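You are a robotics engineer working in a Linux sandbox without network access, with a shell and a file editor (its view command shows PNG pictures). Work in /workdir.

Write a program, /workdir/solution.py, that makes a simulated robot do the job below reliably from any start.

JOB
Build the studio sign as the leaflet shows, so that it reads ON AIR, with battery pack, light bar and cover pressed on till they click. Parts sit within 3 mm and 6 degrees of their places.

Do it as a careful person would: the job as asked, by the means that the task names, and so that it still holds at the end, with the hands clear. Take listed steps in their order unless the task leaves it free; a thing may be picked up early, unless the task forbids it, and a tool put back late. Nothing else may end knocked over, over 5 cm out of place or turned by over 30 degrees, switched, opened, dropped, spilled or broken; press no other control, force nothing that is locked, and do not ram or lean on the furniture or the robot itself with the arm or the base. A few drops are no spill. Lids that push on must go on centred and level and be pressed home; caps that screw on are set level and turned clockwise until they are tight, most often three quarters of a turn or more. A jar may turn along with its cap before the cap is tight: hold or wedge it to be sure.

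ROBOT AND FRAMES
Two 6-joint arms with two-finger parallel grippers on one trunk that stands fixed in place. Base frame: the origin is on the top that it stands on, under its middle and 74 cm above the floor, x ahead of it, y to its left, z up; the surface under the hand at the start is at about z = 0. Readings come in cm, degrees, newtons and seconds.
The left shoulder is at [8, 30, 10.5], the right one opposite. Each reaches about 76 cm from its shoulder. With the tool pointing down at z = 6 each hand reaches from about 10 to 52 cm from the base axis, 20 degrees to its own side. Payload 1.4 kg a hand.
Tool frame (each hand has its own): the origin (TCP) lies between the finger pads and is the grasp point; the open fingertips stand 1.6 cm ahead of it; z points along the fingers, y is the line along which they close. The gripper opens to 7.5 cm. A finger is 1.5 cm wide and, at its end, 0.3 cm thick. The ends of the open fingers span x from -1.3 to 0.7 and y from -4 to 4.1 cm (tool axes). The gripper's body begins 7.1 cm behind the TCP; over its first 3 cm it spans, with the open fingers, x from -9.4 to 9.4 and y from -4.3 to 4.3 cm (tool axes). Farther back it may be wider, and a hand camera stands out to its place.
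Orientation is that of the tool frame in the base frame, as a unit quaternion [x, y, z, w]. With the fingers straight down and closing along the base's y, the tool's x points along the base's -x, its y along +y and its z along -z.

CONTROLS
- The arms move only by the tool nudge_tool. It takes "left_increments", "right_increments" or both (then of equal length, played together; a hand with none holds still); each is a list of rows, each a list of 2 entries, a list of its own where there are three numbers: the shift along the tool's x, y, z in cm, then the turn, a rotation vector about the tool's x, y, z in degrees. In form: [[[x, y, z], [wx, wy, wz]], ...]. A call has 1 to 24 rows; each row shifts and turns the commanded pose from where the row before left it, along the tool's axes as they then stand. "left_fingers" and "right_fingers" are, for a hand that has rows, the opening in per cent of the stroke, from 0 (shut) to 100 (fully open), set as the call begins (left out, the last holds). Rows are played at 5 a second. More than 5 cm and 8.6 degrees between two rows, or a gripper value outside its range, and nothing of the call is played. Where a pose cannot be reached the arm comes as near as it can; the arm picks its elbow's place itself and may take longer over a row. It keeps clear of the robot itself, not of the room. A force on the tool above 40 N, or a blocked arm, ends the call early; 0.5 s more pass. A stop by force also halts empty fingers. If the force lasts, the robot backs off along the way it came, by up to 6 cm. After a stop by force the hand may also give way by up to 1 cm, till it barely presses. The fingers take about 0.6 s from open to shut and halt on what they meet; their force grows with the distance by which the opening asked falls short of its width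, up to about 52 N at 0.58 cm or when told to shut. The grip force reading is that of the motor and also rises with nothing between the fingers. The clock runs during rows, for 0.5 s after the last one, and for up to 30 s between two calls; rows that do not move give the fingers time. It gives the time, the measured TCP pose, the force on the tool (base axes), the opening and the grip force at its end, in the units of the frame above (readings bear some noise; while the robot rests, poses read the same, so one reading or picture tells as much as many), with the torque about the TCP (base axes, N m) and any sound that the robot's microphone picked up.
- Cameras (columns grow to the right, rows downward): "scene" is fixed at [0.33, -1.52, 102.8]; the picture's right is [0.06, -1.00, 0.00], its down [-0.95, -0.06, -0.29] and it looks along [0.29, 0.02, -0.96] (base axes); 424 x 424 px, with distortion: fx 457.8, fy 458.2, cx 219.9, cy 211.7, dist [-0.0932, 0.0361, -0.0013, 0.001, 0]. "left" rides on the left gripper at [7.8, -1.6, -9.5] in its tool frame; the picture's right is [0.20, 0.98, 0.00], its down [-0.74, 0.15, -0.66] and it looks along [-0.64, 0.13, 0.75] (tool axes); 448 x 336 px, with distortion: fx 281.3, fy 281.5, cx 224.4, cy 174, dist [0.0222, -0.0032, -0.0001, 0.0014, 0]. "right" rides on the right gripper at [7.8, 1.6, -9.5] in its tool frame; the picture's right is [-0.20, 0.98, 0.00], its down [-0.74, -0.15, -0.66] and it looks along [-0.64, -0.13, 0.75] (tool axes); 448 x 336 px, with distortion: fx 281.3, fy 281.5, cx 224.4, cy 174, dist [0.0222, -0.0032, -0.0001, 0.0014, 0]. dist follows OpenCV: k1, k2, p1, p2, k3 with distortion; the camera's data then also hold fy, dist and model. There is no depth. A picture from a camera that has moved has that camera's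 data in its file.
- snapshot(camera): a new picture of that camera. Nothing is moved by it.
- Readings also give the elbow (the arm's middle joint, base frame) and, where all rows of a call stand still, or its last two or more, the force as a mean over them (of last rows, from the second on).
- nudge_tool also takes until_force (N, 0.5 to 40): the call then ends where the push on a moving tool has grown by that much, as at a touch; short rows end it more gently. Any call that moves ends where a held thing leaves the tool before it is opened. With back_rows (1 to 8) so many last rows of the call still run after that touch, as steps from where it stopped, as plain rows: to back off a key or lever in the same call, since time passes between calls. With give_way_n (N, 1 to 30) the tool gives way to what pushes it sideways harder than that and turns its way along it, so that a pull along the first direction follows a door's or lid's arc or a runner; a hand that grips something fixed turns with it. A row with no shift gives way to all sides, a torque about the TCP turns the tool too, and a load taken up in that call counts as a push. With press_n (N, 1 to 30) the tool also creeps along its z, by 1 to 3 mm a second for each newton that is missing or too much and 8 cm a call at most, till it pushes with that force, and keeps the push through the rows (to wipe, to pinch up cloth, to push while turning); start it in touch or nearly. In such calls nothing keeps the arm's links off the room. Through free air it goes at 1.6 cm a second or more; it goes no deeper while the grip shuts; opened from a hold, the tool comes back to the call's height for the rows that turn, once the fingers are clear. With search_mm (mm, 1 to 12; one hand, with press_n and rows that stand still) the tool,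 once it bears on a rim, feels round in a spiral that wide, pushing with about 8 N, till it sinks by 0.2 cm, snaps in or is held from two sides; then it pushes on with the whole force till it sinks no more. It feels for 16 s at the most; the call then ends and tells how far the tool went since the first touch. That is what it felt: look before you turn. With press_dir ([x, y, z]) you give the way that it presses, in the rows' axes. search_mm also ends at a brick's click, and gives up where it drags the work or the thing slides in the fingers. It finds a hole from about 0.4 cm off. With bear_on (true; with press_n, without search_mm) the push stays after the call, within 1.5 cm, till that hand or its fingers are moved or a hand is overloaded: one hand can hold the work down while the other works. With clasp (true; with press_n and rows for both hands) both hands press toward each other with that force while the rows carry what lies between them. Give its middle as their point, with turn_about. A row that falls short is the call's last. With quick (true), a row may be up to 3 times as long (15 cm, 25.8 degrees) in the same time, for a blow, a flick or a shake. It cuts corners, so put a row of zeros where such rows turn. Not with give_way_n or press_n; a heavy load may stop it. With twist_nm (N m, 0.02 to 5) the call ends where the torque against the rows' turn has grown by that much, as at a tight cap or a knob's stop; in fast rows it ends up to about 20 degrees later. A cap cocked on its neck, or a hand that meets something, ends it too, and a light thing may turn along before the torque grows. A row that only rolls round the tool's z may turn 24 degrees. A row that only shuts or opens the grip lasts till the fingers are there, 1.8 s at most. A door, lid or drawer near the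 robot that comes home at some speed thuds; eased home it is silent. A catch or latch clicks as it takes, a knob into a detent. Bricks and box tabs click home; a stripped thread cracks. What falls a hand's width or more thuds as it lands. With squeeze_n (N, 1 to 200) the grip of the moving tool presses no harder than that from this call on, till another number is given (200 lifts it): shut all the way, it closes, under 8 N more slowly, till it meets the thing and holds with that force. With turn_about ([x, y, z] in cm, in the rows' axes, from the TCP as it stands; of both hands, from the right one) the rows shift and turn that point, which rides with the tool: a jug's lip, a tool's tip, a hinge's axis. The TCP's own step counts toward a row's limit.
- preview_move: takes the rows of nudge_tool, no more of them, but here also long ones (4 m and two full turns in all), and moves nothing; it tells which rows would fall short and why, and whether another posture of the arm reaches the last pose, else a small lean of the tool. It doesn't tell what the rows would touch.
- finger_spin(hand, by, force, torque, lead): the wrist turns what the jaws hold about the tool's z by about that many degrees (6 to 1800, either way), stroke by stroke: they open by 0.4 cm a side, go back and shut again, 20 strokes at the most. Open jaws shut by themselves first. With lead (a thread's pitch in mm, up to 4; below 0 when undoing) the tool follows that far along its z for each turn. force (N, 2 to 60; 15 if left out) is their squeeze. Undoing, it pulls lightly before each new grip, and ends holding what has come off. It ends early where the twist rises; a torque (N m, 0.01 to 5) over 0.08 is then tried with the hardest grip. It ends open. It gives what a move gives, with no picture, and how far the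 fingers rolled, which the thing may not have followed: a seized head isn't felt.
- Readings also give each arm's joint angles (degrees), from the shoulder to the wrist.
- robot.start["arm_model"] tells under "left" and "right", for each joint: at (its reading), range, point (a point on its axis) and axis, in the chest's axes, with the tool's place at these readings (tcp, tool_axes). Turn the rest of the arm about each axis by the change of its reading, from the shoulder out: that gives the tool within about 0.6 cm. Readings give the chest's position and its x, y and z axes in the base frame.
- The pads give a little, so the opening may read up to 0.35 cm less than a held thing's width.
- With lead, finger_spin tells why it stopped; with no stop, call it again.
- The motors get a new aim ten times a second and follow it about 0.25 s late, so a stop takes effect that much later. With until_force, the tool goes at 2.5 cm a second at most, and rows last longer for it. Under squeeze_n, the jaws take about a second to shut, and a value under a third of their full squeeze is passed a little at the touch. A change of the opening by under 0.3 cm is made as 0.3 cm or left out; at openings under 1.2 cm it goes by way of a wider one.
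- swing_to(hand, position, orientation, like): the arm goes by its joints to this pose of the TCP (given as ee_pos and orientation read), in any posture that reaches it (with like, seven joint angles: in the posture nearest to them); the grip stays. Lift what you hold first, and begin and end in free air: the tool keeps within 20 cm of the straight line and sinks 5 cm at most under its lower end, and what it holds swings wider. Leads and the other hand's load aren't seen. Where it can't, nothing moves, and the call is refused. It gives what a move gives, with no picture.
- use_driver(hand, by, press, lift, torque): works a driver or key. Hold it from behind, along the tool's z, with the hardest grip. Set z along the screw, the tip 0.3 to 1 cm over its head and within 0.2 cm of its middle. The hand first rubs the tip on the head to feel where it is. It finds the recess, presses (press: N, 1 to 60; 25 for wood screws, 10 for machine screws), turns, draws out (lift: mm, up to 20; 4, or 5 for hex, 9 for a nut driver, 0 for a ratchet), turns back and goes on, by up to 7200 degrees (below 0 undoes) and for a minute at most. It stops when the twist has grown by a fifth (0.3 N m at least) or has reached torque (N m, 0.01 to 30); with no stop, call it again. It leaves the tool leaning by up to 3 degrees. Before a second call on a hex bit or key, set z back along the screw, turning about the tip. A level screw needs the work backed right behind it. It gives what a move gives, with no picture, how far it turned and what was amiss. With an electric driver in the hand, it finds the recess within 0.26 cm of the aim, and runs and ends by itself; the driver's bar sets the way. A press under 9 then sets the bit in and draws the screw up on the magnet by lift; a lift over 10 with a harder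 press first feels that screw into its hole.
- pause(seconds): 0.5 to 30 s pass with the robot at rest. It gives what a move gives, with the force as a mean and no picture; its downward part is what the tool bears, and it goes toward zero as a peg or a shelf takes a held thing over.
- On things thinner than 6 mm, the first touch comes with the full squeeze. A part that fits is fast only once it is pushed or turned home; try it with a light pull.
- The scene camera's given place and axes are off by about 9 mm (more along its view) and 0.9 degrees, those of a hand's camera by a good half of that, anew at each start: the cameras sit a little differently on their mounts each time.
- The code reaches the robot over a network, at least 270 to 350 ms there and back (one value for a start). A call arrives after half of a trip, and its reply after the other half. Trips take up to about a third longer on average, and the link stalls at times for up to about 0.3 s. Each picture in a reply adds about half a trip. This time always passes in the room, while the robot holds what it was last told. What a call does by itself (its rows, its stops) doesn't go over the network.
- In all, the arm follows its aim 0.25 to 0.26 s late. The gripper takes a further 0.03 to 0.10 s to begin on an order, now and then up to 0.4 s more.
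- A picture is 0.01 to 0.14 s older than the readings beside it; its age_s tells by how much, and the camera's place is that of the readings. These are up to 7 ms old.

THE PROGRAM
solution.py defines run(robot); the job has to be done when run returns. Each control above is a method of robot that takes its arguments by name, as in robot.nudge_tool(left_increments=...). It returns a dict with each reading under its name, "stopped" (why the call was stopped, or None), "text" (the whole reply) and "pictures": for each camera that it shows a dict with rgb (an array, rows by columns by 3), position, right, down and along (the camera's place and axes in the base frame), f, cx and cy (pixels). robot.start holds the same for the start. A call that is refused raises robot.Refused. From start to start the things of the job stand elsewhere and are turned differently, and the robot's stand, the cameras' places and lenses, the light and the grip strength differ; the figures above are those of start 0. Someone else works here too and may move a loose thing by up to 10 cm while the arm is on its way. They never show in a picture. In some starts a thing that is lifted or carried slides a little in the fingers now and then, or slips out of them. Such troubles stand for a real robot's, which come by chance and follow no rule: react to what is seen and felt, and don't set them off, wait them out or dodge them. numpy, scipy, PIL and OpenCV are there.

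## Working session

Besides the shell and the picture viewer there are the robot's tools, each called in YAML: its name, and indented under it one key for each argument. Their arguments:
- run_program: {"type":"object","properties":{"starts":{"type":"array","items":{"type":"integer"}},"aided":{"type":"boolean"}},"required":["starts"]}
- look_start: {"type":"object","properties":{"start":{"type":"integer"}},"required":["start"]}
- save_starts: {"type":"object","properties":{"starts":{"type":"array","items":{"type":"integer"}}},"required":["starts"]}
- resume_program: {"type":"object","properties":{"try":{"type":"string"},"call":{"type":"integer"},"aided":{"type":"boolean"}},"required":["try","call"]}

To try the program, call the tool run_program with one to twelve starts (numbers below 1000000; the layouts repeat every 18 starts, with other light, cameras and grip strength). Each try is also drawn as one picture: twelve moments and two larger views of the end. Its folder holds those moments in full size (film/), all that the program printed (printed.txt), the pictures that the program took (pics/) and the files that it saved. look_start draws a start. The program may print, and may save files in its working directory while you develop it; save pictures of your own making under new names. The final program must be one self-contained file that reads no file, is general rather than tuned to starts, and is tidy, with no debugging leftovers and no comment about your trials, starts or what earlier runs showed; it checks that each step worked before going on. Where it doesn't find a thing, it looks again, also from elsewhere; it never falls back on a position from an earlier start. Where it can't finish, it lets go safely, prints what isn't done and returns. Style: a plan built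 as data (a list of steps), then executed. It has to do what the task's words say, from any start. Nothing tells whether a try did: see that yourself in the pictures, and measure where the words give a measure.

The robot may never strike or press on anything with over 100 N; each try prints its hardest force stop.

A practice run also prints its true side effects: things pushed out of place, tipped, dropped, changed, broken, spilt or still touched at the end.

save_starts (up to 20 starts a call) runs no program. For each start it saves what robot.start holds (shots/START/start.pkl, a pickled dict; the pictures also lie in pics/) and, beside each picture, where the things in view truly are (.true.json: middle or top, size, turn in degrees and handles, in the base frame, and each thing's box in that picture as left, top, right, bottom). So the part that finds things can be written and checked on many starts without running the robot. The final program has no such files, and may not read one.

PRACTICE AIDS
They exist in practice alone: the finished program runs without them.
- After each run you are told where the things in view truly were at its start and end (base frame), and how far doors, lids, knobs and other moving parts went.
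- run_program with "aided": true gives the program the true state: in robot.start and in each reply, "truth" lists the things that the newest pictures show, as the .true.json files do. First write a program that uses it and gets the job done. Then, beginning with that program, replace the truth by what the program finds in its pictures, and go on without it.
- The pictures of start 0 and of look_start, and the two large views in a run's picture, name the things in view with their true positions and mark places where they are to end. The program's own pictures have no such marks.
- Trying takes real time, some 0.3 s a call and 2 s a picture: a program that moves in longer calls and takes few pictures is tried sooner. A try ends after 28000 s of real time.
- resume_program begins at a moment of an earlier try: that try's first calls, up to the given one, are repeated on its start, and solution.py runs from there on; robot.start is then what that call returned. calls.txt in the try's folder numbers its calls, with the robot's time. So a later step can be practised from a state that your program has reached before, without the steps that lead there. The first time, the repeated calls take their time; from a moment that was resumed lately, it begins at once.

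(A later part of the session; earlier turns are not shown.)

```bash
cd /workdir && cat src/m_seat.py dev/rec.py dev/aid.py dev/e9.py dev/mk.py dev/mock.py dev/common.py dev/sv.py
```

```text
# ---------------------------------------------------------------- fitting the parts into the sign

HOVER, DIP, DIPS = 0.6, 0.4, 14
FLEX = 0.017
PRESSES = (15, 21, 27)


def wiggle(force):
    """A push straight down that sways round a little, to help a part down its lead-in."""
    return [-Z * force * 0.6] + [force * (0.3 * rot(Z, turn) @ X - Z) for turn in range(0, 576, 72)] + [-Z * force]


class Target:
    """Where a part's opening may really be, given the places at which the part did not go in."""

    CAPTURE = 0.13

    def __init__(self, part, seat):
        self.seat, self.corners = seat, underside(part)
        turn = min(0.8, 2.5 / part.shape.high[0])
        spread = np.array([0.08, 0.09, 0, 0, 0, turn])
        self.guesses = twists(np.random.default_rng(1).normal(size=(400, 6)) * spread, seat[:3, 3]) @ seat
        self.guesses[0] = seat
        self.places = np.array([apply(guess, self.corners)[:, :2].ravel() for guess in self.guesses])
        self.weights = np.ones(len(self.guesses))

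    def captures(self, places, blur):
        return 1 / (1 + np.exp(np.minimum(30, (cdist(places, self.places, "chebyshev") - self.CAPTURE) / blur)))

    def missed(self, place):
        self.weights *= 1 - 0.8 * self.captures(apply(place, self.corners)[:, :2].reshape(1, -1), 0.025)[0]

    def best(self):
        return self.guesses[(self.captures(self.places, 0.06) @ self.weights).argmax()]


class Fitter:
    """Brings a held part into its opening and presses it home."""

    def __init__(self, world, eyes, hands):
        self.world, self.eyes, self.hands = world, eyes, hands

    def height(self, arm, seat):
        """How far the highest corner of the held part's underside is above its seat."""
        return apply(arm.pose() @ arm.hold, underside(arm.part))[:, 2].max() - seat[2, 3]

    def enter(self, arm, seat, watcher):
        """Dips the part onto its opening, each time a little elsewhere, until it goes in."""
        part = arm.part
        target, correction = Target(part, seat), np.zeros(6)
        arm.slide(shift(0, 0, part.depth + HOVER) @ seat @ inv(arm.hold))
        self.hands.check_hold(arm, 0.15, watcher)
        for attempt in range(DIPS):
            aim = target.best()
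            tool = twist(correction, seat[:3, 3]) @ aim @ inv(arm.hold)
            arm.slide(*[shift(0, 0, part.depth + h) @ tool for h in (HOVER + 0.3, HOVER, -DIP - 0.4 * part.tall)],
                      step=0.3, touching=True)
            place = arm.pose() @ arm.hold
            miss = untwist(place @ inv(aim), place[:3, 3]) * (1, 1, 0, 0, 0, 1)
            correction = np.clip(correction - 0.6 * miss, -0.6, 0.6)
            force = 0
            self.debug(arm, seat, f'dip {attempt} aim {untwist(aim@inv(seat),seat[:3,3])[[0,1,5]]}')
            if part.tall:
                self.hands.check_hold(arm, 0.15, watcher)
            elif np.abs(miss[:2]).max() < 0.22 or self.height(arm, seat) < part.depth - 0.15:
                for force in (5, 10):
                    arm.push(arm.hold[:3, 3], wiggle(force))
                    self.debug(arm, seat, f'  {force}')
                    if not part.depth - 0.45 < self.height(arm, seat) + FLEX * force < part.depth + 0.4 - 0.04 * force:
                        break
            self.debug(arm, seat, '  truth', True)
            if self.height(arm, seat) + FLEX * force < part.depth - 0.35:
                return
            target.missed(arm.pose() @ arm.hold)
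            if force:
                arm.relax()
            if attempt % 3 == 2 or part.tall:
                arm.slide(shift(0, 0, part.depth + HOVER) @ aim @ inv(arm.hold), step=0.4)
                watcher = watcher or (self.hands.watcher(arm, seat) if attempt == 5 else None)
                self.hands.check_hold(arm, 0.15, watcher)
        arm.slide(shift(0, 0, part.depth + 2) @ seat @ inv(arm.hold))
        raise Trouble(f"the {part.name} does not go into its place")

    def debug(self, arm, seat, text, truth=False):
        place = arm.pose() @ arm.hold
        if truth:
            self.eyes.robot.snapshot(camera=arm.side)
            return print('  ', text, truth_off(self.eyes.robot, arm.part, seat), 'height %.2f' % self.height(arm, seat))
        print('  ', text, untwist(place @ inv(seat), place[:3, 3]), 'Fz', arm.reply[arm.side + '_force'][2])

    def lower(self, arm, seat):
        """Runs a tall part down between its rails."""
        for level in (5.5, 3, 1.5, -0.3):
            arm.slide(shift(0, 0, level) @ seat @ inv(arm.hold), step=0.45, touching=True)
            self.debug(arm, seat, f'lower {level}')
            if self.height(arm, seat) > max(level, 0) + 0.9:
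                arm.slide(shift(0, 0, arm.part.depth + 2) @ seat @ inv(arm.hold), step=0.45)
                raise Trouble(f"the {arm.part.name} sticks on its way down")

    def press(self, arm, point, forces):
        """Presses straight down, harder each time, until something clicks."""
        for force in forces:
            if not arm.clicked:
                arm.push(point, [-Z * force * share for share in (0.7, 0.9, 1, 1)])
                print('   press', force, arm.clicked, arm.reply[arm.side + '_force'])
        arm.relax()

    def press_with_fingertips(self, arm, part, seat):
        """Presses on the top of a part that stands in its opening."""
        top = apply(seat, (0, 0, part.shape.high[2]))
        tool = arm.pose()
        tool[:3, 3] += top - apply(tool, FINGERTIP)
        arm.slide(shift(0, 0, 2.2) @ tool)
        arm.fingers(0.3)
        self.eyes.look(arm)
        arm.slide(shift(0, 0, 1.4) @ tool)
        arm.settle(shift(0, 0, 1.4) @ tool, TIPS, 0.15, 2)
        arm.slide(tool, step=0.3, touching=True)
        self.press(arm, FINGERTIP, (6, *PRESSES, 32))
        arm.slide(shift(0, 0, 3) @ tool)

    def seat(self, arm, seat):
        part = arm.part
        self.world.travel(arm, arm.joints(shift(0, 0, part.depth + 2.5) @ seat @ inv(arm.hold)))
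        watcher = self.hands.watcher(arm, seat) if part.tall else None
        self.hands.check_hold(arm, 0.5, watcher)
        self.checkpoint(arm, seat)
        arm.clicked = False
        self.enter(arm, seat, watcher)
        if part.tall:
            self.lower(arm, seat)
        self.press(arm, arm.hold[:3, 3], PRESSES if part.clicks else (5,))
        self.hands.let_go(arm)
        part.pose = seat
        if part.clicks and not arm.clicked:
            self.press_with_fingertips(arm, part, seat)
        view = self.eyes.look(arm)
        place, fit = self.eyes.fit_part(part, seat, [view], np.diag([0.3, 0.3, 0.3, 2, 2, 2]) ** 2)
        print('  result', arm.clicked, truth_off(self.eyes.robot, part, seat), 'seen %.2f' % fit, untwist(place @ inv(seat), seat[:3, 3]))

# ---- development only
import pickle,time,sys
np.set_printoptions(precision=2,suppress=True,linewidth=200)
_n=[0]
_View_init=View.__init__
def _init(self,picture):
    _View_init(self,picture);self.picture=picture
View.__init__=_init
def keep(view,tag,**more):
    d=dict(picture=view.picture,T=view.T,free=np.packbits(view.free),tag=tag,fit=getattr(view,'fit',0),**more)
    pickle.dump(d,open(f'v{_n[0]:03d}.pkl','wb'));_n[0]+=1
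_log=open('log.txt','w',buffering=1);_print=print
def print(*a,**k): _print(*a,file=_log,**k)
class Counted:
    def __init__(s,robot,n=0): s.robot=robot;s.n=n;s.start=robot.start;s.Refused=robot.Refused;s.last=robot.start
    def __getattr__(s,k):
        f=getattr(s.robot,k)
        def g(**a):
            r=f(**a);s.n+=1;s.last=r
            odd=[l for l in r.get('text','').split('\n') if l.strip() and not l.startswith(('t:','left_','right_','chest ','left joints allow','right joints allow','truth','stops so far','stopped in'))]
            if (odd or r.get('stopped')) and k!='snapshot': print('    !',s.n,(r.get('stopped') or '')[:110],[o[:150] for o in odd])
            return r
        return g
_look=Eyes.look
def _rec_look(self,arm):
    v=_look(self,arm)
    keep(v,'look',side=arm.side,call=getattr(self.robot,'n',0),parts={p.name:p.pose for p in self.world.standing()},held={a.part.name:a.pose()@a.hold for a in self.world.arms.values() if a.part})
    return v
Eyes.look=_rec_look
def checkpoint(robot,w,e,tag,**more):
    d=dict(n=robot.n,cal=w.calibration.__dict__,scene=e.scene_pose,sur=w.surroundings,more=more,parts={p.name:(p.pose,p.seated) for p in w.parts.values()},
      arms={s:dict(mount=a.mount,q=a.q,lead=a.lead,heading=a.heading,hold=a.hold,opening=a.opening,part=a.part and a.part.name,grasp=a.grasp and a.grasp.__dict__) for s,a in w.arms.items()})
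    pickle.dump(d,open(f'cp_{tag}.pkl','wb'));print('checkpoint',tag,robot.n)
def restore(robot,w,e,d):
    robot.n=d['n'];w.calibration.__dict__.update(d['cal']);e.scene_pose=d['scene'];w.surroundings=d['sur']
    for n,(P,s) in d['parts'].items(): w.parts[n].pose,w.parts[n].seated=P,s
    for s,x in d['arms'].items():
        a=w.arms[s];a.__dict__.update(x);a.part=w.parts.get(x['part'])
        if x['grasp']: a.grasp=Grasp.__new__(Grasp);a.grasp.__dict__.update(x['grasp'])
    return d['more']

_follow=Arm.follow;_moves=open('moves.txt','w',buffering=1)
def _rec_follow(self,postures,*a,**k):
    q0,h0,l0=self.q,self.heading,self.lead;r=_follow(self,postures,*a,**k);R=self.reply;s=self.side
    _moves.write(repr([self.robot.n if hasattr(self.robot,'n') else 0,s,len(postures),int(k.get('touching',0))]+[np.round(x,3).tolist() for x in (q0,postures[-1],self.q,h0,self.heading,l0,self.lead,R[s+'_force'],R[s+'_wrist_torque'])])+'\n');return r
Arm.follow=_rec_follow
NAMES={'battery pack':'battery pack','light bar':'light bar',**{'letter '+c:c.lower()+'-shaped letter' for c in 'ONRIA'},'red panel':'red panel','cover':'sign cover'}
def make_parts(): return [battery_pack(),light_bar()]+[letter(c) for c in 'ONRIA']+[red_panel(),sign_cover()]
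def truth_poses(part,t,b):
    ce=np.array(t['centre'])-b
    if t['tilt']<45: Rs=[rot(Z,t['yaw']+k)@rot(X,s*t['tilt']) for k in(0,180) for s in ((1,-1) if t['tilt']>1 else (1,))]
    else: Rs=[rot(Z,t['yaw']+k)@rot(X,90+s*(t['tilt']-90))@rot(Z,m) for k in(0,180) for m in(0,180) for s in ((1,-1) if t['tilt']>92 else (1,))]
    return [pose(R,ce)@shift(-part.middle) for R in Rs]
def surroundings(y): return [box((-.2,y-21.2,0),(15,y+21.2,30),pose(rot(Y,27),(16,0,0))),box((36,-150,0),(50,150,100)),box((7.3,37,0),(18,120,7.5)),box((14,52,0),(40,120,28)),box((-16,-62,0),(14,-38,15))]
TRUTH={}
def note_truth(r):
    for t in r.get('truth',[]): TRUTH[t['name']]=t
def aided_locate(self,part):
    w=self.world;note_truth(self.robot.snapshot(camera='scene'));b=np.array(TRUTH['blue work board']['centre'])*(1,1,0)
    P=truth_poses(part,TRUTH[NAMES[part.name]],b)
    if part.pose is None: part.known=0
    if getattr(part,'known',0):
        T=min(P,key=lambda T:gap(T,part.pose)[1]);print('  locate: belief vs truth',untwist(part.pose@inv(T),T[:3,3]))
        if gap(T,part.pose)[0]<1: return
    part.pose=P[0];part.known=1
    if len(P)==2 and len(part.seats)==2: return
    n=P[0][:3,1] if abs(P[0][2,1])<.5 else P[0][:3,2]
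    arm=self.go_to_see(list(w.arms.values()),apply(P[0],part.shape.corners),24 if part.shape.high[0]>5 else 16,lambda s:8*(np.abs(s@n)-.7)**2*3,[part])
    v=self.look(arm)
    def led(T):
        if 'bar' not in part.name or T[:3,2]@unit(v.T[:3,3]-T[:3,3])<.15: return 0
        c=v.lookup(v.rgb,v.project(apply(T,lattice(np.arange(-8.8,9,1.6),[0],[2.2]))));y=np.median((c[:,1]-c[:,2])/c.sum(1));print('  led',y);return .3 if y>.06 else -.3
    R=sorted(((T,f+led(T)) for T,f in (self.fit_part(part,T,[v],RESTING_SPREAD*(4 if 'panel' in part.name else 1)) for T in P)),key=lambda r:-r[1]);print('  locate',part.name,np.array([r[1] for r in R]));part.pose=R[0][0]
Eyes.locate=aided_locate
def setup(robot,cp=None):
    robot=Counted(robot);w=World(robot);e=Eyes(robot,w);pl=Planner(w);h=Hands(w,e,pl)
    w.parts={p.name:p for p in make_parts()}
    if cp:
        more=restore(robot,w,e,cp);TRUTH.update(more['truth']);return robot,w,e,pl,h,more
    note_truth(robot.start)
    for arm in w.arms.values():
        arm.sweep([arm.q,np.array([0,12,70,84,90,0.]),np.array([0,-20,96,80,90,0.]),PARKED]);print('mount',e.calibrate_mount(arm))
    e.find_site();note_truth(robot.last);b=np.array(TRUTH['blue work board']['centre'])*(1,1,0)
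    w.surroundings=surroundings(TRUTH['studio sign leaflet']['centre'][1]-b[1] if 'studio sign leaflet' in TRUTH else 0)
    for p in w.parts.values():
        if NAMES[p.name] in TRUTH: p.pose=truth_poses(p,TRUTH[NAMES[p.name]],b)[0]
    pts=lattice((-11,-2),(-10,10),[3.2])
    for side,s in SIDE.items():
        arm=w.arms[side]
        for az,dist,dy in ((-60,34,0),(10,28,8)):
            d=rot(Z,az*s)@rot(Y,55)@X
            if e.go_to_see([arm],pts+(0,dy*s,0),dist,lambda s:8*(1-s@d)): print('cal %.2f'%e.look(arm).fit)
    return robot,w,e,pl,h,{}
def truth_off(robot,part,T):
    note_truth(robot.last);t=TRUTH[NAMES[part.name]];b=np.array(TRUTH['blue work board']['centre'])*(1,1,0)
    return str(np.array(t['centre'])-b-apply(T,part.middle))+f" {t['yaw']} {t['tilt']}"
def run(robot):
    robot,w,e,pl,h,more=setup(robot);f=Fitter(w,e,h)
    f.checkpoint=lambda arm,seat:checkpoint(robot,w,e,arm.part.name.split()[-1],truth=TRUTH,seat=seat,side=arm.side,name=arm.part.name)
    for name in ['battery pack','light bar','red panel','cover']:
        part=w.parts[name];print('==',name)
        for k in range(2):
          try: f.seat(*h.bring(part));break
          except Trouble as x: print('TROUBLE',x)
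        else: return
"""python3 dev/mk.py experiment [checkpoint.pkl ...]"""
import sys,glob,base64,zlib,pickle
s=''.join(open(f).read() for f in sorted(glob.glob('/workdir/src/*.py')))
s+=open('/workdir/dev/rec.py').read()
for f in sys.argv[1].split(','): s+=open(f'/workdir/dev/{f}.py').read()
if len(sys.argv)>2:
    s+=f"\nimport base64,zlib\nCP=pickle.loads(zlib.decompress(base64.b64decode({base64.b64encode(zlib.compress(open(sys.argv[2],'rb').read()))!r})))\n"
    print('call',pickle.load(open(sys.argv[2],'rb'))['n'])
else: s+="\nCP=None\n"
open('/workdir/solution.py','w').write(s)
"""kinematic stand-in: python3 dev/mock.py starts..."""
import sys,os,time,pickle,traceback;sys.path.insert(0,'/workdir/dev')
from lay import things
os.makedirs('/tmp/mock%d'%os.getpid(),exist_ok=True);os.chdir('/tmp/mock%d'%os.getpid())
exec(open('/workdir/solution.py').read())
VERB=os.environ.get('V')
def print(*a,**k):
    if VERB or str(a[0]).startswith('TROUBLE') or 'no observer' in str(a[0]): _print(*a,**k)
keep=lambda *a,**k:None
Arm.band=lambda s:np.zeros(6);BACKLASH=np.zeros(6)
class Mock:
    class Refused(Exception): pass
    def __init__(s,n):
        s.start=pickle.load(open(f'/workdir/shots/{n}/start.pkl','rb'));s.truth=list(things(n).values());s.start['truth']=s.truth
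        s.T={h:forward(h,np.delete(s.start[h+'_joint angles'],2))[0] for h in SIDE};s.open={h:7.5 for h in SIDE};s.t=0;s.pics=0;s.calls=0;s.width=0
    def reply(s):
        r=dict(t=round(s.t),stopped=None,text='',heard='snap',truth=s.truth)
        for h,T in s.T.items():
            q=inverse(h,T);assert leeway(q)>-4,(h,q)
            r.update({h+'_joint angles':np.insert(q,2,0),h+'_ee_pos':T[:3,3],h+'_orientation':Rotation.from_matrix(T[:3,:3]).as_quat(),h+'_opening':s.open[h],h+'_force':[0,0,0],h+'_wrist_torque':[0,0,0],h+'_finger_force':0})
        return r
    def nudge_tool(s,**k):
        s.calls+=1
        for h in SIDE:
            rows=k.get(h+'_increments',[]);assert len(rows)<=24;s.t+=.2*len(rows)+.45
            for a,b in rows: assert np.linalg.norm(a)<=5 and np.linalg.norm(b)<=8.6;s.T[h]=s.T[h]@pose(from_rotvec(b),a)
            if h+'_fingers' in k: s.open[h]=k[h+'_fingers']*.075 or s.width
        return s.reply()
    def snapshot(s,camera): s.pics+=1;s.t+=.3;return dict(truth=s.truth)
class V0: fit=1
def look(self,arm):
    self.robot.snapshot(camera=arm.side);c=self.world.calibration;c.learn(arm.side,arm.q,arm.pose()[:3,3],np.eye(6)*100,np.zeros(6));return V0()
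Eyes.look=look;Eyes.calibrate_mount=lambda s,a:1;Eyes.fit_part=lambda s,p,T,v,c:(T,1)
def find_site(s): s.world.calibration.stand=shift(-np.array(TRUTH['blue work board']['centre'])*(1,1,0))
Eyes.find_site=find_site
_close=Hands.close_on
def close_on(s,arm,part,grasp,place): M.width=grasp.width;return _close(s,arm,part,grasp,place)
Hands.close_on=close_on
def locate(s,part):
    if part.pose is None: raise Trouble('unknown '+part.name)
    if not hasattr(part,'known'):
        P=truth_poses(part,TRUTH[NAMES[part.name]],np.array(TRUTH['blue work board']['centre'])*(1,1,0));part.pose=P[RNG.integers(len(P))];part.known=1
Eyes.locate=locate
for n in sys.argv[1:]:
    n=int(n);RNG=np.random.default_rng(n);M=Mock(n%18);TRUTH.clear();t=time.time()
    try: run(M)
    except Exception: _print(traceback.format_exc()[-700:])
    _print('start',n,'t',round(M.t),'calls',M.calls,'pics',M.pics,'cpu',round(time.time()-t),flush=True)
import sys,time;sys.path.insert(0,'/workdir/dev')
from mont import *
import os
for f in sorted(os.listdir('/workdir/src')):
    if f[0] in os.environ.get('MODS','abcdefghijklmnopqrstuvwxyz'): exec(open(f'/workdir/src/{f}').read())
from scipy.optimize import least_squares
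np.set_printoptions(precision=2,suppress=True,linewidth=200)
def overlay(v,items,s=2,box=None,col=(255,255,0),g=1.3):
    im=(255*np.clip(v.rgb/255,0,1)**(1/g)).astype(np.uint8);im[~v.free]//=2
    x0,y0,x1,y1=box or (0,0,*v.size)
    im=cv2.warpAffine(im,np.array([[s,0,-s*x0],[0,s,-s*y0]],float),(int((x1-x0)*s),int((y1-y0)*s)),flags=cv2.INTER_CUBIC)
    for k,(sh,T) in enumerate(items):
        i=visible_edges(v,sh,T,[o for j,o in enumerate(items) if j!=k])
        for p in v.project(apply(T,sh.points[i])): cv2.circle(im,tuple(np.rint((p-(x0,y0))*s*4).astype(int)),3 if s<3 else 5,col,-1,cv2.LINE_AA,2)
    return im
def views(run):
    out=[]
    for f in sorted(glob.glob(f'/workdir/runs/{run}/v*.pkl')):
        d=pickle.load(open(f,'rb'));v=View(d['picture']);v.__dict__.update({k:x for k,x in d.items() if k!='free'})
        v.free=np.unpackbits(d['free'])[:v.size[0]*v.size[1]].reshape(v.size[::-1])>0;out.append(v)
    return out
RUNS=sorted(os.path.basename(d) for d in glob.glob('/workdir/runs/010*'))
__name__='x';exec(open('/workdir/dev/plantest.py').read())
PARTS={p.name:p for p in make_parts()}
V=views(sys.argv[1]);sc=float(sys.argv[2]);cols=int(sys.argv[3]);ims=[]
for i in sys.argv[4:]:
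    v=V[int(i)];it=[(SITE,np.eye(4))]+[(PARTS[n].shape,T) for n,T in {**getattr(v,'parts',{}),**getattr(v,'held',{})}.items()]
    im=overlay(v,it,sc);cv2.putText(im,f"{i} {getattr(v,'side','')} c{getattr(v,'call',0)} {v.fit:.2f}",(4,18),0,.6,(0,255,255),2);ims.append(im)
mont(ims,cols,'/workdir/v/m.png')
```

```bash
cd /workdir && python3 dev/mk.py aid,e9
```

```text
(no output)
```

run_program:
  starts: [1,3,6,12]
  aided: true

```text
start 1: the program ran to its end; ended at 373 s after 229 calls; force stops 0; side effects: none; picture: runs/018_start1/film.png
truly, at the start (base frame, cm): o-shaped letter middle [19.6, 11.8, 2.9], turned 88.0 degrees; n-shaped letter middle [53.6, 29.2, 0.6], turned 114.0 degrees; a-shaped letter middle [49.7, 20.8, 3.5], turned 132.0 degrees; i-shaped letter middle [43.8, 28.1, 3.5], turned 130.0 degrees; r-shaped letter middle [26.6, 35.2, 0.6], turned 146.0 degrees; red panel middle [35.5, -22.3, 4.9], turned 0.0 degrees; light bar middle [39.5, 0.0, 1.7], turned -90.0 degrees; battery pack middle [45.1, 2.6, 2.0], turned 155.0 degrees; sign cover middle [35.5, -33.5, 1.9], turned 0.0 degrees; field recorder middle [48.0, 38.5, 3.1], turned -90.0 degrees; blue lead middle [33.4, 49.5, 0.3]; purple t-shirt middle [36.3, -51.2, 4.4], its own corners (two of the hem, then the upper outer ends) [[35.5, -41.8, 0.3], [38.1, -52.2, 0.2], [23.4, -43.1, 1.2], [42.2, -44.3, 0.1]], the middle of its top edge [33.1, -62.2, 0.5], 12% lying open; headphone amp middle [48.0, 51.5, 3.7], turned -90.0 degrees; purple lead middle [25.5, 49.5, 0.3]; blue work board middle [35.5, -4.0, 1.3], turned -90.0 degrees; sign plinth middle [29.1, -4.0, 6.1], turned -90.0 degrees
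truly, at the end (base frame, cm): o-shaped letter middle [25.4, 11.3, 1.2], turned 75.0 degrees; n-shaped letter middle [53.6, 29.2, 0.6], turned 114.0 degrees; a-shaped letter middle [49.7, 20.8, 3.5], turned 132.0 degrees; i-shaped letter middle [43.8, 28.1, 3.5], turned 130.0 degrees; r-shaped letter middle [26.6, 35.2, 0.6], turned 146.0 degrees; red panel middle [19.8, 16.1, 1.1], turned 80.0 degrees; light bar middle [28.8, -4.0, 3.3], turned -90.0 degrees; battery pack middle [32.1, -4.0, 3.6], turned 90.0 degrees; sign cover middle [35.5, -33.5, 1.9], turned 0.0 degrees; sign plinth middle [29.2, -4.0, 6.1], turned -90.0 degrees; blue work board middle [35.5, -4.0, 1.3], turned -90.0 degrees; purple lead middle [25.5, 49.5, 0.3]; purple plug middle [23.4, 63.4, 0.6], turned 0.0 degrees; purple plug middle [27.6, 63.4, 0.6], turned 0.0 degrees; blue lead middle [33.4, 49.5, 0.3]; blue plug middle [31.4, 64.5, 0.7], turned 0.0 degrees

start 3: the program ran to its end; ended at 380 s after 204 calls; force stops 0; side effects: none; picture: runs/018_start3/film.png
truly, at the start (base frame, cm): o-shaped letter middle [17.4, 15.5, 2.9], turned 151.0 degrees; n-shaped letter middle [49.3, 29.2, 3.5], turned 85.0 degrees; a-shaped letter middle [40.1, 22.1, 3.5], turned 131.0 degrees; i-shaped letter middle [33.9, 35.2, 0.6], turned -154.0 degrees; r-shaped letter middle [17.3, 25.1, 0.6], turned 77.0 degrees; red panel middle [35.5, -22.3, 4.9], turned 0.0 degrees; light bar middle [46.5, 8.1, 1.3], turned -83.0 degrees; battery pack middle [43.7, -6.6, 2.0], turned -116.0 degrees; sign cover middle [35.5, -33.5, 1.9], turned 0.0 degrees; field recorder middle [48.0, 38.5, 3.1], turned -90.0 degrees; purple t-shirt middle [36.3, -51.2, 4.4], its own corners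 (two of the hem, then the upper outer ends) [[35.5, -41.8, 0.3], [38.1, -52.2, 0.2], [23.4, -43.1, 1.2], [42.2, -44.3, 0.1]], the middle of its top edge [33.1, -62.2, 0.5], 12% lying open; blue lead middle [33.4, 49.5, 0.3]; headphone amp middle [48.0, 51.5, 3.7], turned -90.0 degrees; purple lead middle [25.5, 49.5, 0.3]; blue work board middle [35.5, -4.0, 1.3], turned -90.0 degrees; sign plinth middle [29.1, -4.0, 6.1], turned -90.0 degrees
truly, at the end (base frame, cm): o-shaped letter middle [17.4, 15.5, 2.9], turned 151.0 degrees; n-shaped letter middle [49.3, 29.2, 3.5], turned 85.0 degrees; a-shaped letter middle [40.1, 22.1, 3.5], turned 131.0 degrees; i-shaped letter middle [33.9, 35.2, 0.6], turned -154.0 degrees; r-shaped letter middle [17.3, 25.1, 0.6], turned 77.0 degrees; red panel middle [27.2, -4.1, 6.5], turned 90.0 degrees; light bar middle [28.8, -4.2, 3.8], turned 90.0 degrees; battery pack middle [32.1, -4.0, 3.6], turned -90.0 degrees; sign cover middle [27.2, -4.0, 11.3], turned 90.0 degrees; sign plinth middle [29.2, -4.0, 6.1], turned -90.0 degrees; blue work board middle [35.5, -4.0, 1.3], turned -90.0 degrees; purple lead middle [25.5, 49.5, 0.3]; purple plug middle [23.4, 63.4, 0.6], turned 0.0 degrees; purple plug middle [27.6, 63.4, 0.6], turned 0.0 degrees; blue lead middle [33.4, 49.5, 0.3]; blue plug middle [31.4, 64.5, 0.7], turned 0.0 degrees

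start 6: the program ran to its end; ended at 364 s after 203 calls; force stops 0; side effects: sign panel is still touched; picture: runs/018_start6/film.png
truly, at the start (base frame, cm): o-shaped letter middle [32.4, -6.3, 3.5], turned 153.0 degrees; n-shaped letter middle [41.0, 4.5, 3.5], turned -99.0 degrees; a-shaped letter middle [48.2, 3.0, 3.5], turned 33.0 degrees; i-shaped letter middle [35.5, 7.0, 3.5], turned -90.0 degrees; r-shaped letter middle [12.3, 5.6, 2.9], turned 94.0 degrees; red panel middle [35.5, -42.3, 4.9], turned 0.0 degrees; light bar middle [45.1, -16.9, 1.3], turned 110.0 degrees; battery pack middle [42.7, -36.9, 2.0], turned 78.0 degrees; sign cover middle [35.5, -53.5, 1.9], turned 0.0 degrees; headphone amp middle [48.0, 31.5, 3.7], turned -90.0 degrees; blue lead middle [33.4, 29.5, 0.3]; blue work board middle [35.5, -24.0, 1.3], turned -90.0 degrees; sign plinth middle [29.1, -24.0, 6.1], turned -90.0 degrees; field recorder middle [48.0, 18.5, 3.1], turned -90.0 degrees; purple lead middle [25.5, 29.5, 0.3]; blue plug middle [35.6, 44.5, 0.7], turned 0.0 degrees
truly, at the end (base frame, cm): o-shaped letter middle [32.4, -6.3, 3.5], turned 153.0 degrees; n-shaped letter middle [41.0, 4.5, 3.5], turned -99.0 degrees; a-shaped letter middle [48.2, 3.0, 3.5], turned 33.0 degrees; r-shaped letter middle [12.3, 5.6, 2.9], turned 94.0 degrees; red panel middle [27.8, -25.4, 17.8], turned 90.0 degrees; light bar middle [28.8, -24.0, 3.3], turned -90.0 degrees; battery pack middle [32.1, -24.0, 3.6], turned -90.0 degrees; sign cover middle [35.5, -53.5, 1.9], turned 0.0 degrees; sign plinth middle [29.2, -24.0, 6.1], turned -90.0 degrees; blue work board middle [35.5, -24.0, 1.3], turned -90.0 degrees; studio sign leaflet middle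 [61.6, -28.5, 13.3], turned -90.0 degrees; purple t-shirt middle [36.3, -71.2, 4.4], its own corners (two of the hem, then the upper outer ends) [[35.5, -61.8, 0.3], [38.1, -72.2, 0.2], [23.4, -63.1, 1.2], [42.2, -64.3, 0.1]], the middle of its top edge [33.1, -82.2, 0.5], 12% lying open

start 12: the program ran to its end; ended at 171 s after 93 calls; force stops 0; side effects: none; picture: runs/018_start12/film.png
truly, at the start (base frame, cm): o-shaped letter middle [24.5, 23.0, 3.5], turned 42.0 degrees; n-shaped letter middle [53.4, 33.4, 0.6], turned -76.0 degrees; a-shaped letter middle [44.3, 39.5, 3.5], turned 162.0 degrees; i-shaped letter middle [39.7, 28.5, 3.5], turned -40.0 degrees; r-shaped letter middle [13.7, 45.8, 2.9], turned 130.0 degrees; red panel middle [35.5, -12.3, 4.9], turned 0.0 degrees; light bar middle [44.8, 1.1, 1.3], turned 98.0 degrees; battery pack middle [36.9, -16.8, 2.0], turned -138.0 degrees; sign cover middle [35.5, -23.5, 1.9], turned 0.0 degrees; purple t-shirt middle [36.2, -41.2, 4.3], its own corners (two of the hem, then the upper outer ends) [[35.5, -31.8, 0.3], [38.1, -42.2, 0.2], [23.3, -33.2, 1.2], [42.2, -34.3, 0.1]], the middle of its top edge [33.1, -52.2, 0.5], 12% lying open; field recorder middle [48.0, 48.5, 3.1], turned -90.0 degrees; blue work board middle [35.5, 6.0, 1.3], turned -90.0 degrees; sign plinth middle [29.1, 6.0, 6.1], turned -90.0 degrees; studio sign leaflet middle [61.0, 6.0, 13.3], turned -90.0 degrees; blue lead middle [33.4, 59.5, 0.3]; headphone amp middle [48.0, 61.5, 3.7], turned -90.0 degrees
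truly, at the end (base frame, cm): o-shaped letter middle [24.5, 23.0, 3.5], turned 42.0 degrees; n-shaped letter middle [53.4, 33.4, 0.6], turned -76.0 degrees; a-shaped letter middle [44.3, 39.5, 3.5], turned 162.0 degrees; i-shaped letter middle [39.7, 28.5, 3.5], turned -40.0 degrees; r-shaped letter middle [13.7, 45.8, 2.9], turned 130.0 degrees; red panel middle [35.5, -12.3, 4.9], turned 0.0 degrees; light bar middle [44.8, 1.1, 1.3], turned 98.0 degrees; battery pack middle [31.0, 6.7, 4.6], turned 89.0 degrees; sign cover middle [35.5, -23.5, 1.9], turned 0.0 degrees; blue work board middle [35.5, 6.0, 1.3], turned -90.0 degrees; studio sign leaflet middle [61.0, 6.0, 13.3], turned -90.0 degrees; sign plinth middle [29.2, 6.0, 6.1], turned -90.0 degrees; purple lead middle [25.5, 59.5, 0.3]; blue lead middle [33.4, 59.5, 0.3]; purple plug middle [23.4, 73.4, 0.6], turned 0.0 degrees; purple plug middle [27.6, 73.4, 0.6], turned 0.0 degrees
```

```bash
cd /workdir && for s in 12 3; do echo "#### $s"; cut -c1-170 runs/018_start$s/log.txt; done
```

```text
#### 12
mount 0.9546517159434822
mount 0.8645638879722026
cal 0.80
cal 0.76
cal 0.57
cal 0.39
== battery pack
  pick fit 0.50 [-0.09 -1.82  0.04  0.39  0.11 -0.3 ]
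  closed 2.6 2.52 [ 0.    0.    0.01 -1.16  1.46 -0.41]
battery pack right seat 6.8 [ 0.   -0.26 -0.97] 68.7
  hold 0.00 fit 0.89 [ 0.06  0.    0.25 -0.04  4.6  -0.07] truth [-1.39  0.84  1.21] 89.0 6
checkpoint pack 39
  hold 0.00 fit 0.91 [ 0.01  0.01 -0.   -0.04  0.17 -0.06] truth [-1.55  0.97  1.14] 89.0 3
   dip 0 aim [ 0. -0.  0.] [-0.15 -0.27  0.43 -0.45  0.44 -0.  ] Fz 1.9
     5 [-0.29 -0.39 -0.13 -1.07  0.96  0.01] Fz 6.1
     truth [-1.47  0.7   1.  ] 89.0 1 height -0.09
   press 15 False [-1.0, -2.2, 16.9]
   press 21 False [-1.4, 1.5, 25.2]
   press 27 False [0.5, 2.0, 29.2]
    ! 55  ['right hand out of reach, approached as far as the arm can: row 1 (row 1: joint 6 at its end (1 is at the shoulder); short by 0.9 cm and 3.0 degrees)']
    ! 56  ['right hand out of reach, approached as far as the arm can: row 1 (row 1: joint 6 at its end (1 is at the shoulder); short by 0.4 cm and 1.0 degrees)']
   press 6 False [-0.8, 0.4, 11.4]
   press 15 False [-2.7, -1.4, 20.4]
   press 21 False [-2.1, -1.2, 25.9]
    ! 61 stopped in row 4 (right hand): the arm was blocked (hand on something outside); the commanded pose is now the  []
   press 27 False [-0.2, 1.6, 5.6]
    ! 62 stopped in row 6 (right hand): the arm was blocked (hand on something outside); the commanded pose is now the  []
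   press 32 False [-0.2, 2.2, 4.5]
  result False [-1.08  0.7   1.  ] 89.0 0 seen 0.93 [ 0.22 -0.14 -0.08 -0.14  0.21 -0.21]
== light bar
  led -0.07370505
  led -0.07370505
  locate light bar [0.85 0.85 0.28 0.28]
  pick fit 0.39 [-0.26  0.03  0.01 -0.01 -0.01  0.25]
TROUBLE the fingers missed the light bar
  led -0.07250321
  led -0.07250321
  locate light bar [0.74 0.74 0.35 0.35]
  pick fit 0.52 [-0.09 -1.06 -0.21 -0.73 -0.12  0.16]
TROUBLE the fingers missed the light bar
#### 3
mount 0.9450650309746788
mount 0.7141009159768973
cal 0.74
cal 0.71
cal 0.59
cal 0.80
== battery pack
  pick fit 0.91 [-0.3   0.18  0.17 -0.06  0.12 -0.63]
  closed 2.6 2.54 [-0.09  0.05  0.12 -0.17 -0.2   1.18]
battery pack right seat 1.2 [ 0.    0.26 -0.97] 66.8
  hold 0.89 fit 0.84 [ 0.02  0.02 -0.27 -0.05 -0.73 -0.03] truth [ 0.01 -0.1   0.02] -90.0 0
checkpoint pack 38
  hold 0.88 fit 0.82 [ 0.04  0.03 -0.05  0.04  0.18  0.05] truth [ 0.07 -0.12 -0.02] -90.0 0
   dip 0 aim [0. 0. 0.] [-0.01  0.03  1.12  0.08 -0.18 -0.21] Fz 7.8
     5 [-0.03  0.01  1.07  0.04 -0.14 -0.21] Fz 7.9
     10 [-0.09  0.02  0.99 -0.02 -0.07 -0.15] Fz 14.4
     truth [ 0.03 -0.1   1.  ] -90.0 0 height 0.99
   dip 1 aim [ 0.03 -0.01  0.23] [-0.24 -0.04  1.02 -0.07  0.41  0.55] Fz 8.1
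     truth [-0.27 -0.2   1.  ] -89.0 1 height 1.03
   dip 2 aim [ 0.03 -0.01  0.23] [ 0.15  0.06  1.09 -0.04  0.05  0.32] Fz 7.4
     5 [ 0.14  0.06  1.03 -0.1   0.11  0.32] Fz 8.3
     10 [ 0.14  0.06  1.03 -0.1   0.11  0.32] Fz 14.1
     truth [ 0.22 -0.1   1.  ] -90.0 0 height 1.04
  hold 0.89 fit 0.82 [-0.03 -0.01  0.03  0.03 -0.25 -0.07] truth [ 0.06 -0.07  0.  ] -90.0 1
   dip 3 aim [ 0.02 -0.01 -0.14] [-0.22 -0.17  1.   -0.22  0.53 -0.24] Fz 8.6
     truth [-0.18 -0.3   1.  ] -90.0 1 height 1.02
   dip 4 aim [ 0.02 -0.01 -0.14] [ 0.12  0.01  0.97  0.07 -0.2  -0.24] Fz 6.1
     5 [ 0.12  0.01  0.94  0.05 -0.17 -0.24] Fz 10.1
     10 [ 0.09  0.03  0.87  0.01 -0.13 -0.2 ] Fz 13.1
     truth [ 0.22 -0.1   1.  ] -90.0 0 height 0.87
   dip 5 aim [ 0.02 -0.07  0.06] [-0.03  0.08  0.72  0.44  0.13  0.23] Fz 3.0
     5 [-0.04  0.08  0.54  0.5   0.07  0.23] Fz 6.4
     10 [-0.07  0.13  0.34  0.58  0.    0.31] Fz 12.2
     truth [0.03 0.   0.5 ] -90.0 1 height 0.35
    ! 66  ['heard: snap']
   press 15 True [1.0, 0.5, 16.3]
  result True [0.03 0.   0.  ] -90.0 1 seen 0.89 [ 0.09  0.07 -0.09  0.04 -0.3  -0.02]
== light bar
  led 0.20617197
  led 0.20617197
  locate light bar [1.02 1.02 0.84 0.84]
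  pick fit 0.81 [-0.11 -0.02  0.12 -0.25 -0.53  0.1 ]
  closed 2.2 2.07 [ 0.06 -0.01  0.08  0.32  0.12 -0.04]
light bar left hand over 10.4 [ 0.26 -0.97  0.  ] 158.8
  hold 0.74 fit 0.57 [-0.01 -0.02  0.31  0.03  1.3  -0.03] truth [-0.02  0.1  -0.07] 19.0 54
  hand-over fit 0.70 [-0.16  0.37 -0.37  0.95 -0.57  1.25]
  hand-over fit 0.71 [-0.3  -0.06 -0.08  0.41 -0.86  1.01]
  hand-over fit 0.67 [-0.18  0.34 -0.44  0.46 -0.76  1.08]
  closed 1.4 1.33 [-0.06  0.05  0.11 -0.11 -0.15  1.53]
light bar right seat 5.4 [ 0.26  0.   -0.97] 186.9
  hold 0.90 fit 0.80 [-0.1  -0.02 -0.22 -0.3  -1.67 -0.55] truth [-0.03 -0.07  0.09] 90.0 1
checkpoint bar 103
  hold 0.87 fit 0.84 [ 0.    0.01 -0.01 -0.16 -0.1   0.03] truth [ 0.04 -0.05  0.05] 90.0 0
   dip 0 aim [ 0. -0.  0.] [ 0.02 -0.03  0.81 -0.33 -0.37 -0.19] Fz 4.6
     5 [ 0.03 -0.04  0.42 -0.66 -0.16  0.01] Fz 5.6
     10 [ 0.02 -0.06  0.32 -0.76 -0.08  0.01] Fz 13.2
     truth [ 0.02 -0.2   0.5 ] 90.0 3 height 0.45
   press 15 False [-1.2, -1.1, 17.4]
   press 21 False [-0.9, -2.9, 22.5]
   press 27 False [-0.6, -1.7, 27.3]
   press 6 False [-0.3, -0.5, 8.1]
   press 15 False [-1.0, 0.0, 16.8]
   press 21 False [-0.4, 0.7, 22.5]
   press 27 False [1.2, 1.6, 28.9]
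   press 32 False [0.5, 1.7, 33.7]
  result False [ 0.02 -0.2   0.5 ] 90.0 3 seen 0.89 [ 0.02 -0.1   0.37 -0.91 -0.35 -0.05]
== red panel
  locate red panel [0.75 0.75 0.69 0.69]
  pick fit 0.53 [-0.15  0.25 -0.03 -0.04  0.09 -0.44]
  closed 0.4 0.35 [ 0.03  0.17  0.05 -0.19  0.18 -1.48]
red panel right seat 3.0 [-0.26  0.   -0.97] 267.3
  hold 0.66 fit 0.79 [ 0.11 -0.12  0.58  0.55 -0.36 -0.1 ] truth [-0.11 -0.01 -0.07] 90.0 2
checkpoint panel 147
  hold 0.66 fit 0.78 [ 0.02  0.   -0.01 -0.1  -0.02  0.13] truth [-0.06 -0.05 -0.06] 91.0 1
   dip 0 aim [ 0. -0.  0.] [ 0.13 -0.02  7.91  0.04 -0.2  -0.4 ] Fz 3.8
  hold 0.71 fit 0.77 [-0.   -0.   -0.03 -0.09  0.01 -0.07] truth [-0.04 -0.07 -0.07] 90.0 1
     truth [ 0.12 -0.2   7.85] 90.0 1 height 7.93
   lower 5.5 [ 0.18  0.09  5.51  0.31 -0.19 -0.47] Fz 2.9
   lower 3 [ 0.15  0.14  2.99  0.41 -0.26  0.02] Fz 2.3
   lower 1.5 [ 0.16  0.13  1.53  0.33 -0.24 -0.21] Fz 1.8
   lower -0.3 [ 0.15  0.18  0.09  0.42 -0.33 -0.05] Fz 7.1
   press 5 False [1.4, 4.5, 9.0]
  result False [ 0.02 -0.1   0.05] 90.0 0 seen 0.63 [ 0.04  0.02 -0.08  0.18  0.29  0.4 ]
== cover
  pick fit 0.98 [-0.73 -0.01 -0.2  -0.23  0.6  -0.19]
  closed 5.4 5.38 [ 0.17  0.06  0.09 -0.91  0.26 -1.18]
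cover right seat 1.6 [ 0.26  0.   -0.97] 323.2
  hold 0.88 fit 0.96 [-0.03 -0.03 -0.09  0.53 -0.24  1.34] truth [ 0.03 -0.27 -0.04] 89.0 3
checkpoint cover 178
  hold 0.88 fit 0.92 [-0.02  0.    0.01  0.15 -0.7  -0.08] truth [ 0.12 -0.15 -0.  ] 90.0 0
   dip 0 aim [0. 0. 0.] [ 0.1  -0.11  1.01 -0.06 -0.59 -0.18] Fz 5.2
     5 [ 0.11 -0.09  0.99 -0.06 -0.59 -0.18] Fz 5.9
     truth [ 0.12 -0.3   0.83] 90.0 1 height 1.03
   dip 1 aim [-0.03  0.    0.02] [-0.09 -0.08  1.01  0.04 -0.09  0.44] Fz 5.3
     5 [-0.09 -0.07  0.98 -0.01 -0.05  0.44] Fz 6.8
     truth [-0.08 -0.3   0.83] 91.0 1 height 0.98
   dip 2 aim [0. 0. 0.] [ 0.07 -0.04  1.03 -0.13 -0.58 -0.26] Fz 5.8
     5 [ 0.08 -0.04  0.98 -0.19 -0.54 -0.25] Fz 6.7
     truth [ 0.12 -0.2   0.83] 90.0 1 height 1.05
  hold 0.90 fit 0.95 [-0.02  0.    0.    0.08 -0.19 -0.27] truth [ 0.09 -0.14 -0.03] 91.0 1
   dip 3 aim [-0.03  0.    0.02] [-0.06  0.28  0.47  0.32 -0.02 -0.07] Fz 0.4
     5 [-0.12  0.22  0.32  0.19  0.12 -0.04] Fz 6.7
     10 [-0.14  0.22  0.18  0.13  0.25 -0.03] Fz 11.5
     truth [0.02 0.   0.13] 90.0 0 height 0.21
   press 15 False [2.9, 1.3, 16.2]
    ! 200  ['heard: snap']
   press 21 True [2.2, 1.7, 20.9]
  result True [0.02 0.   0.03] 90.0 0 seen 0.94 [-0.03  0.03  0.04 -0.25 -0.03 -0.03]
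```

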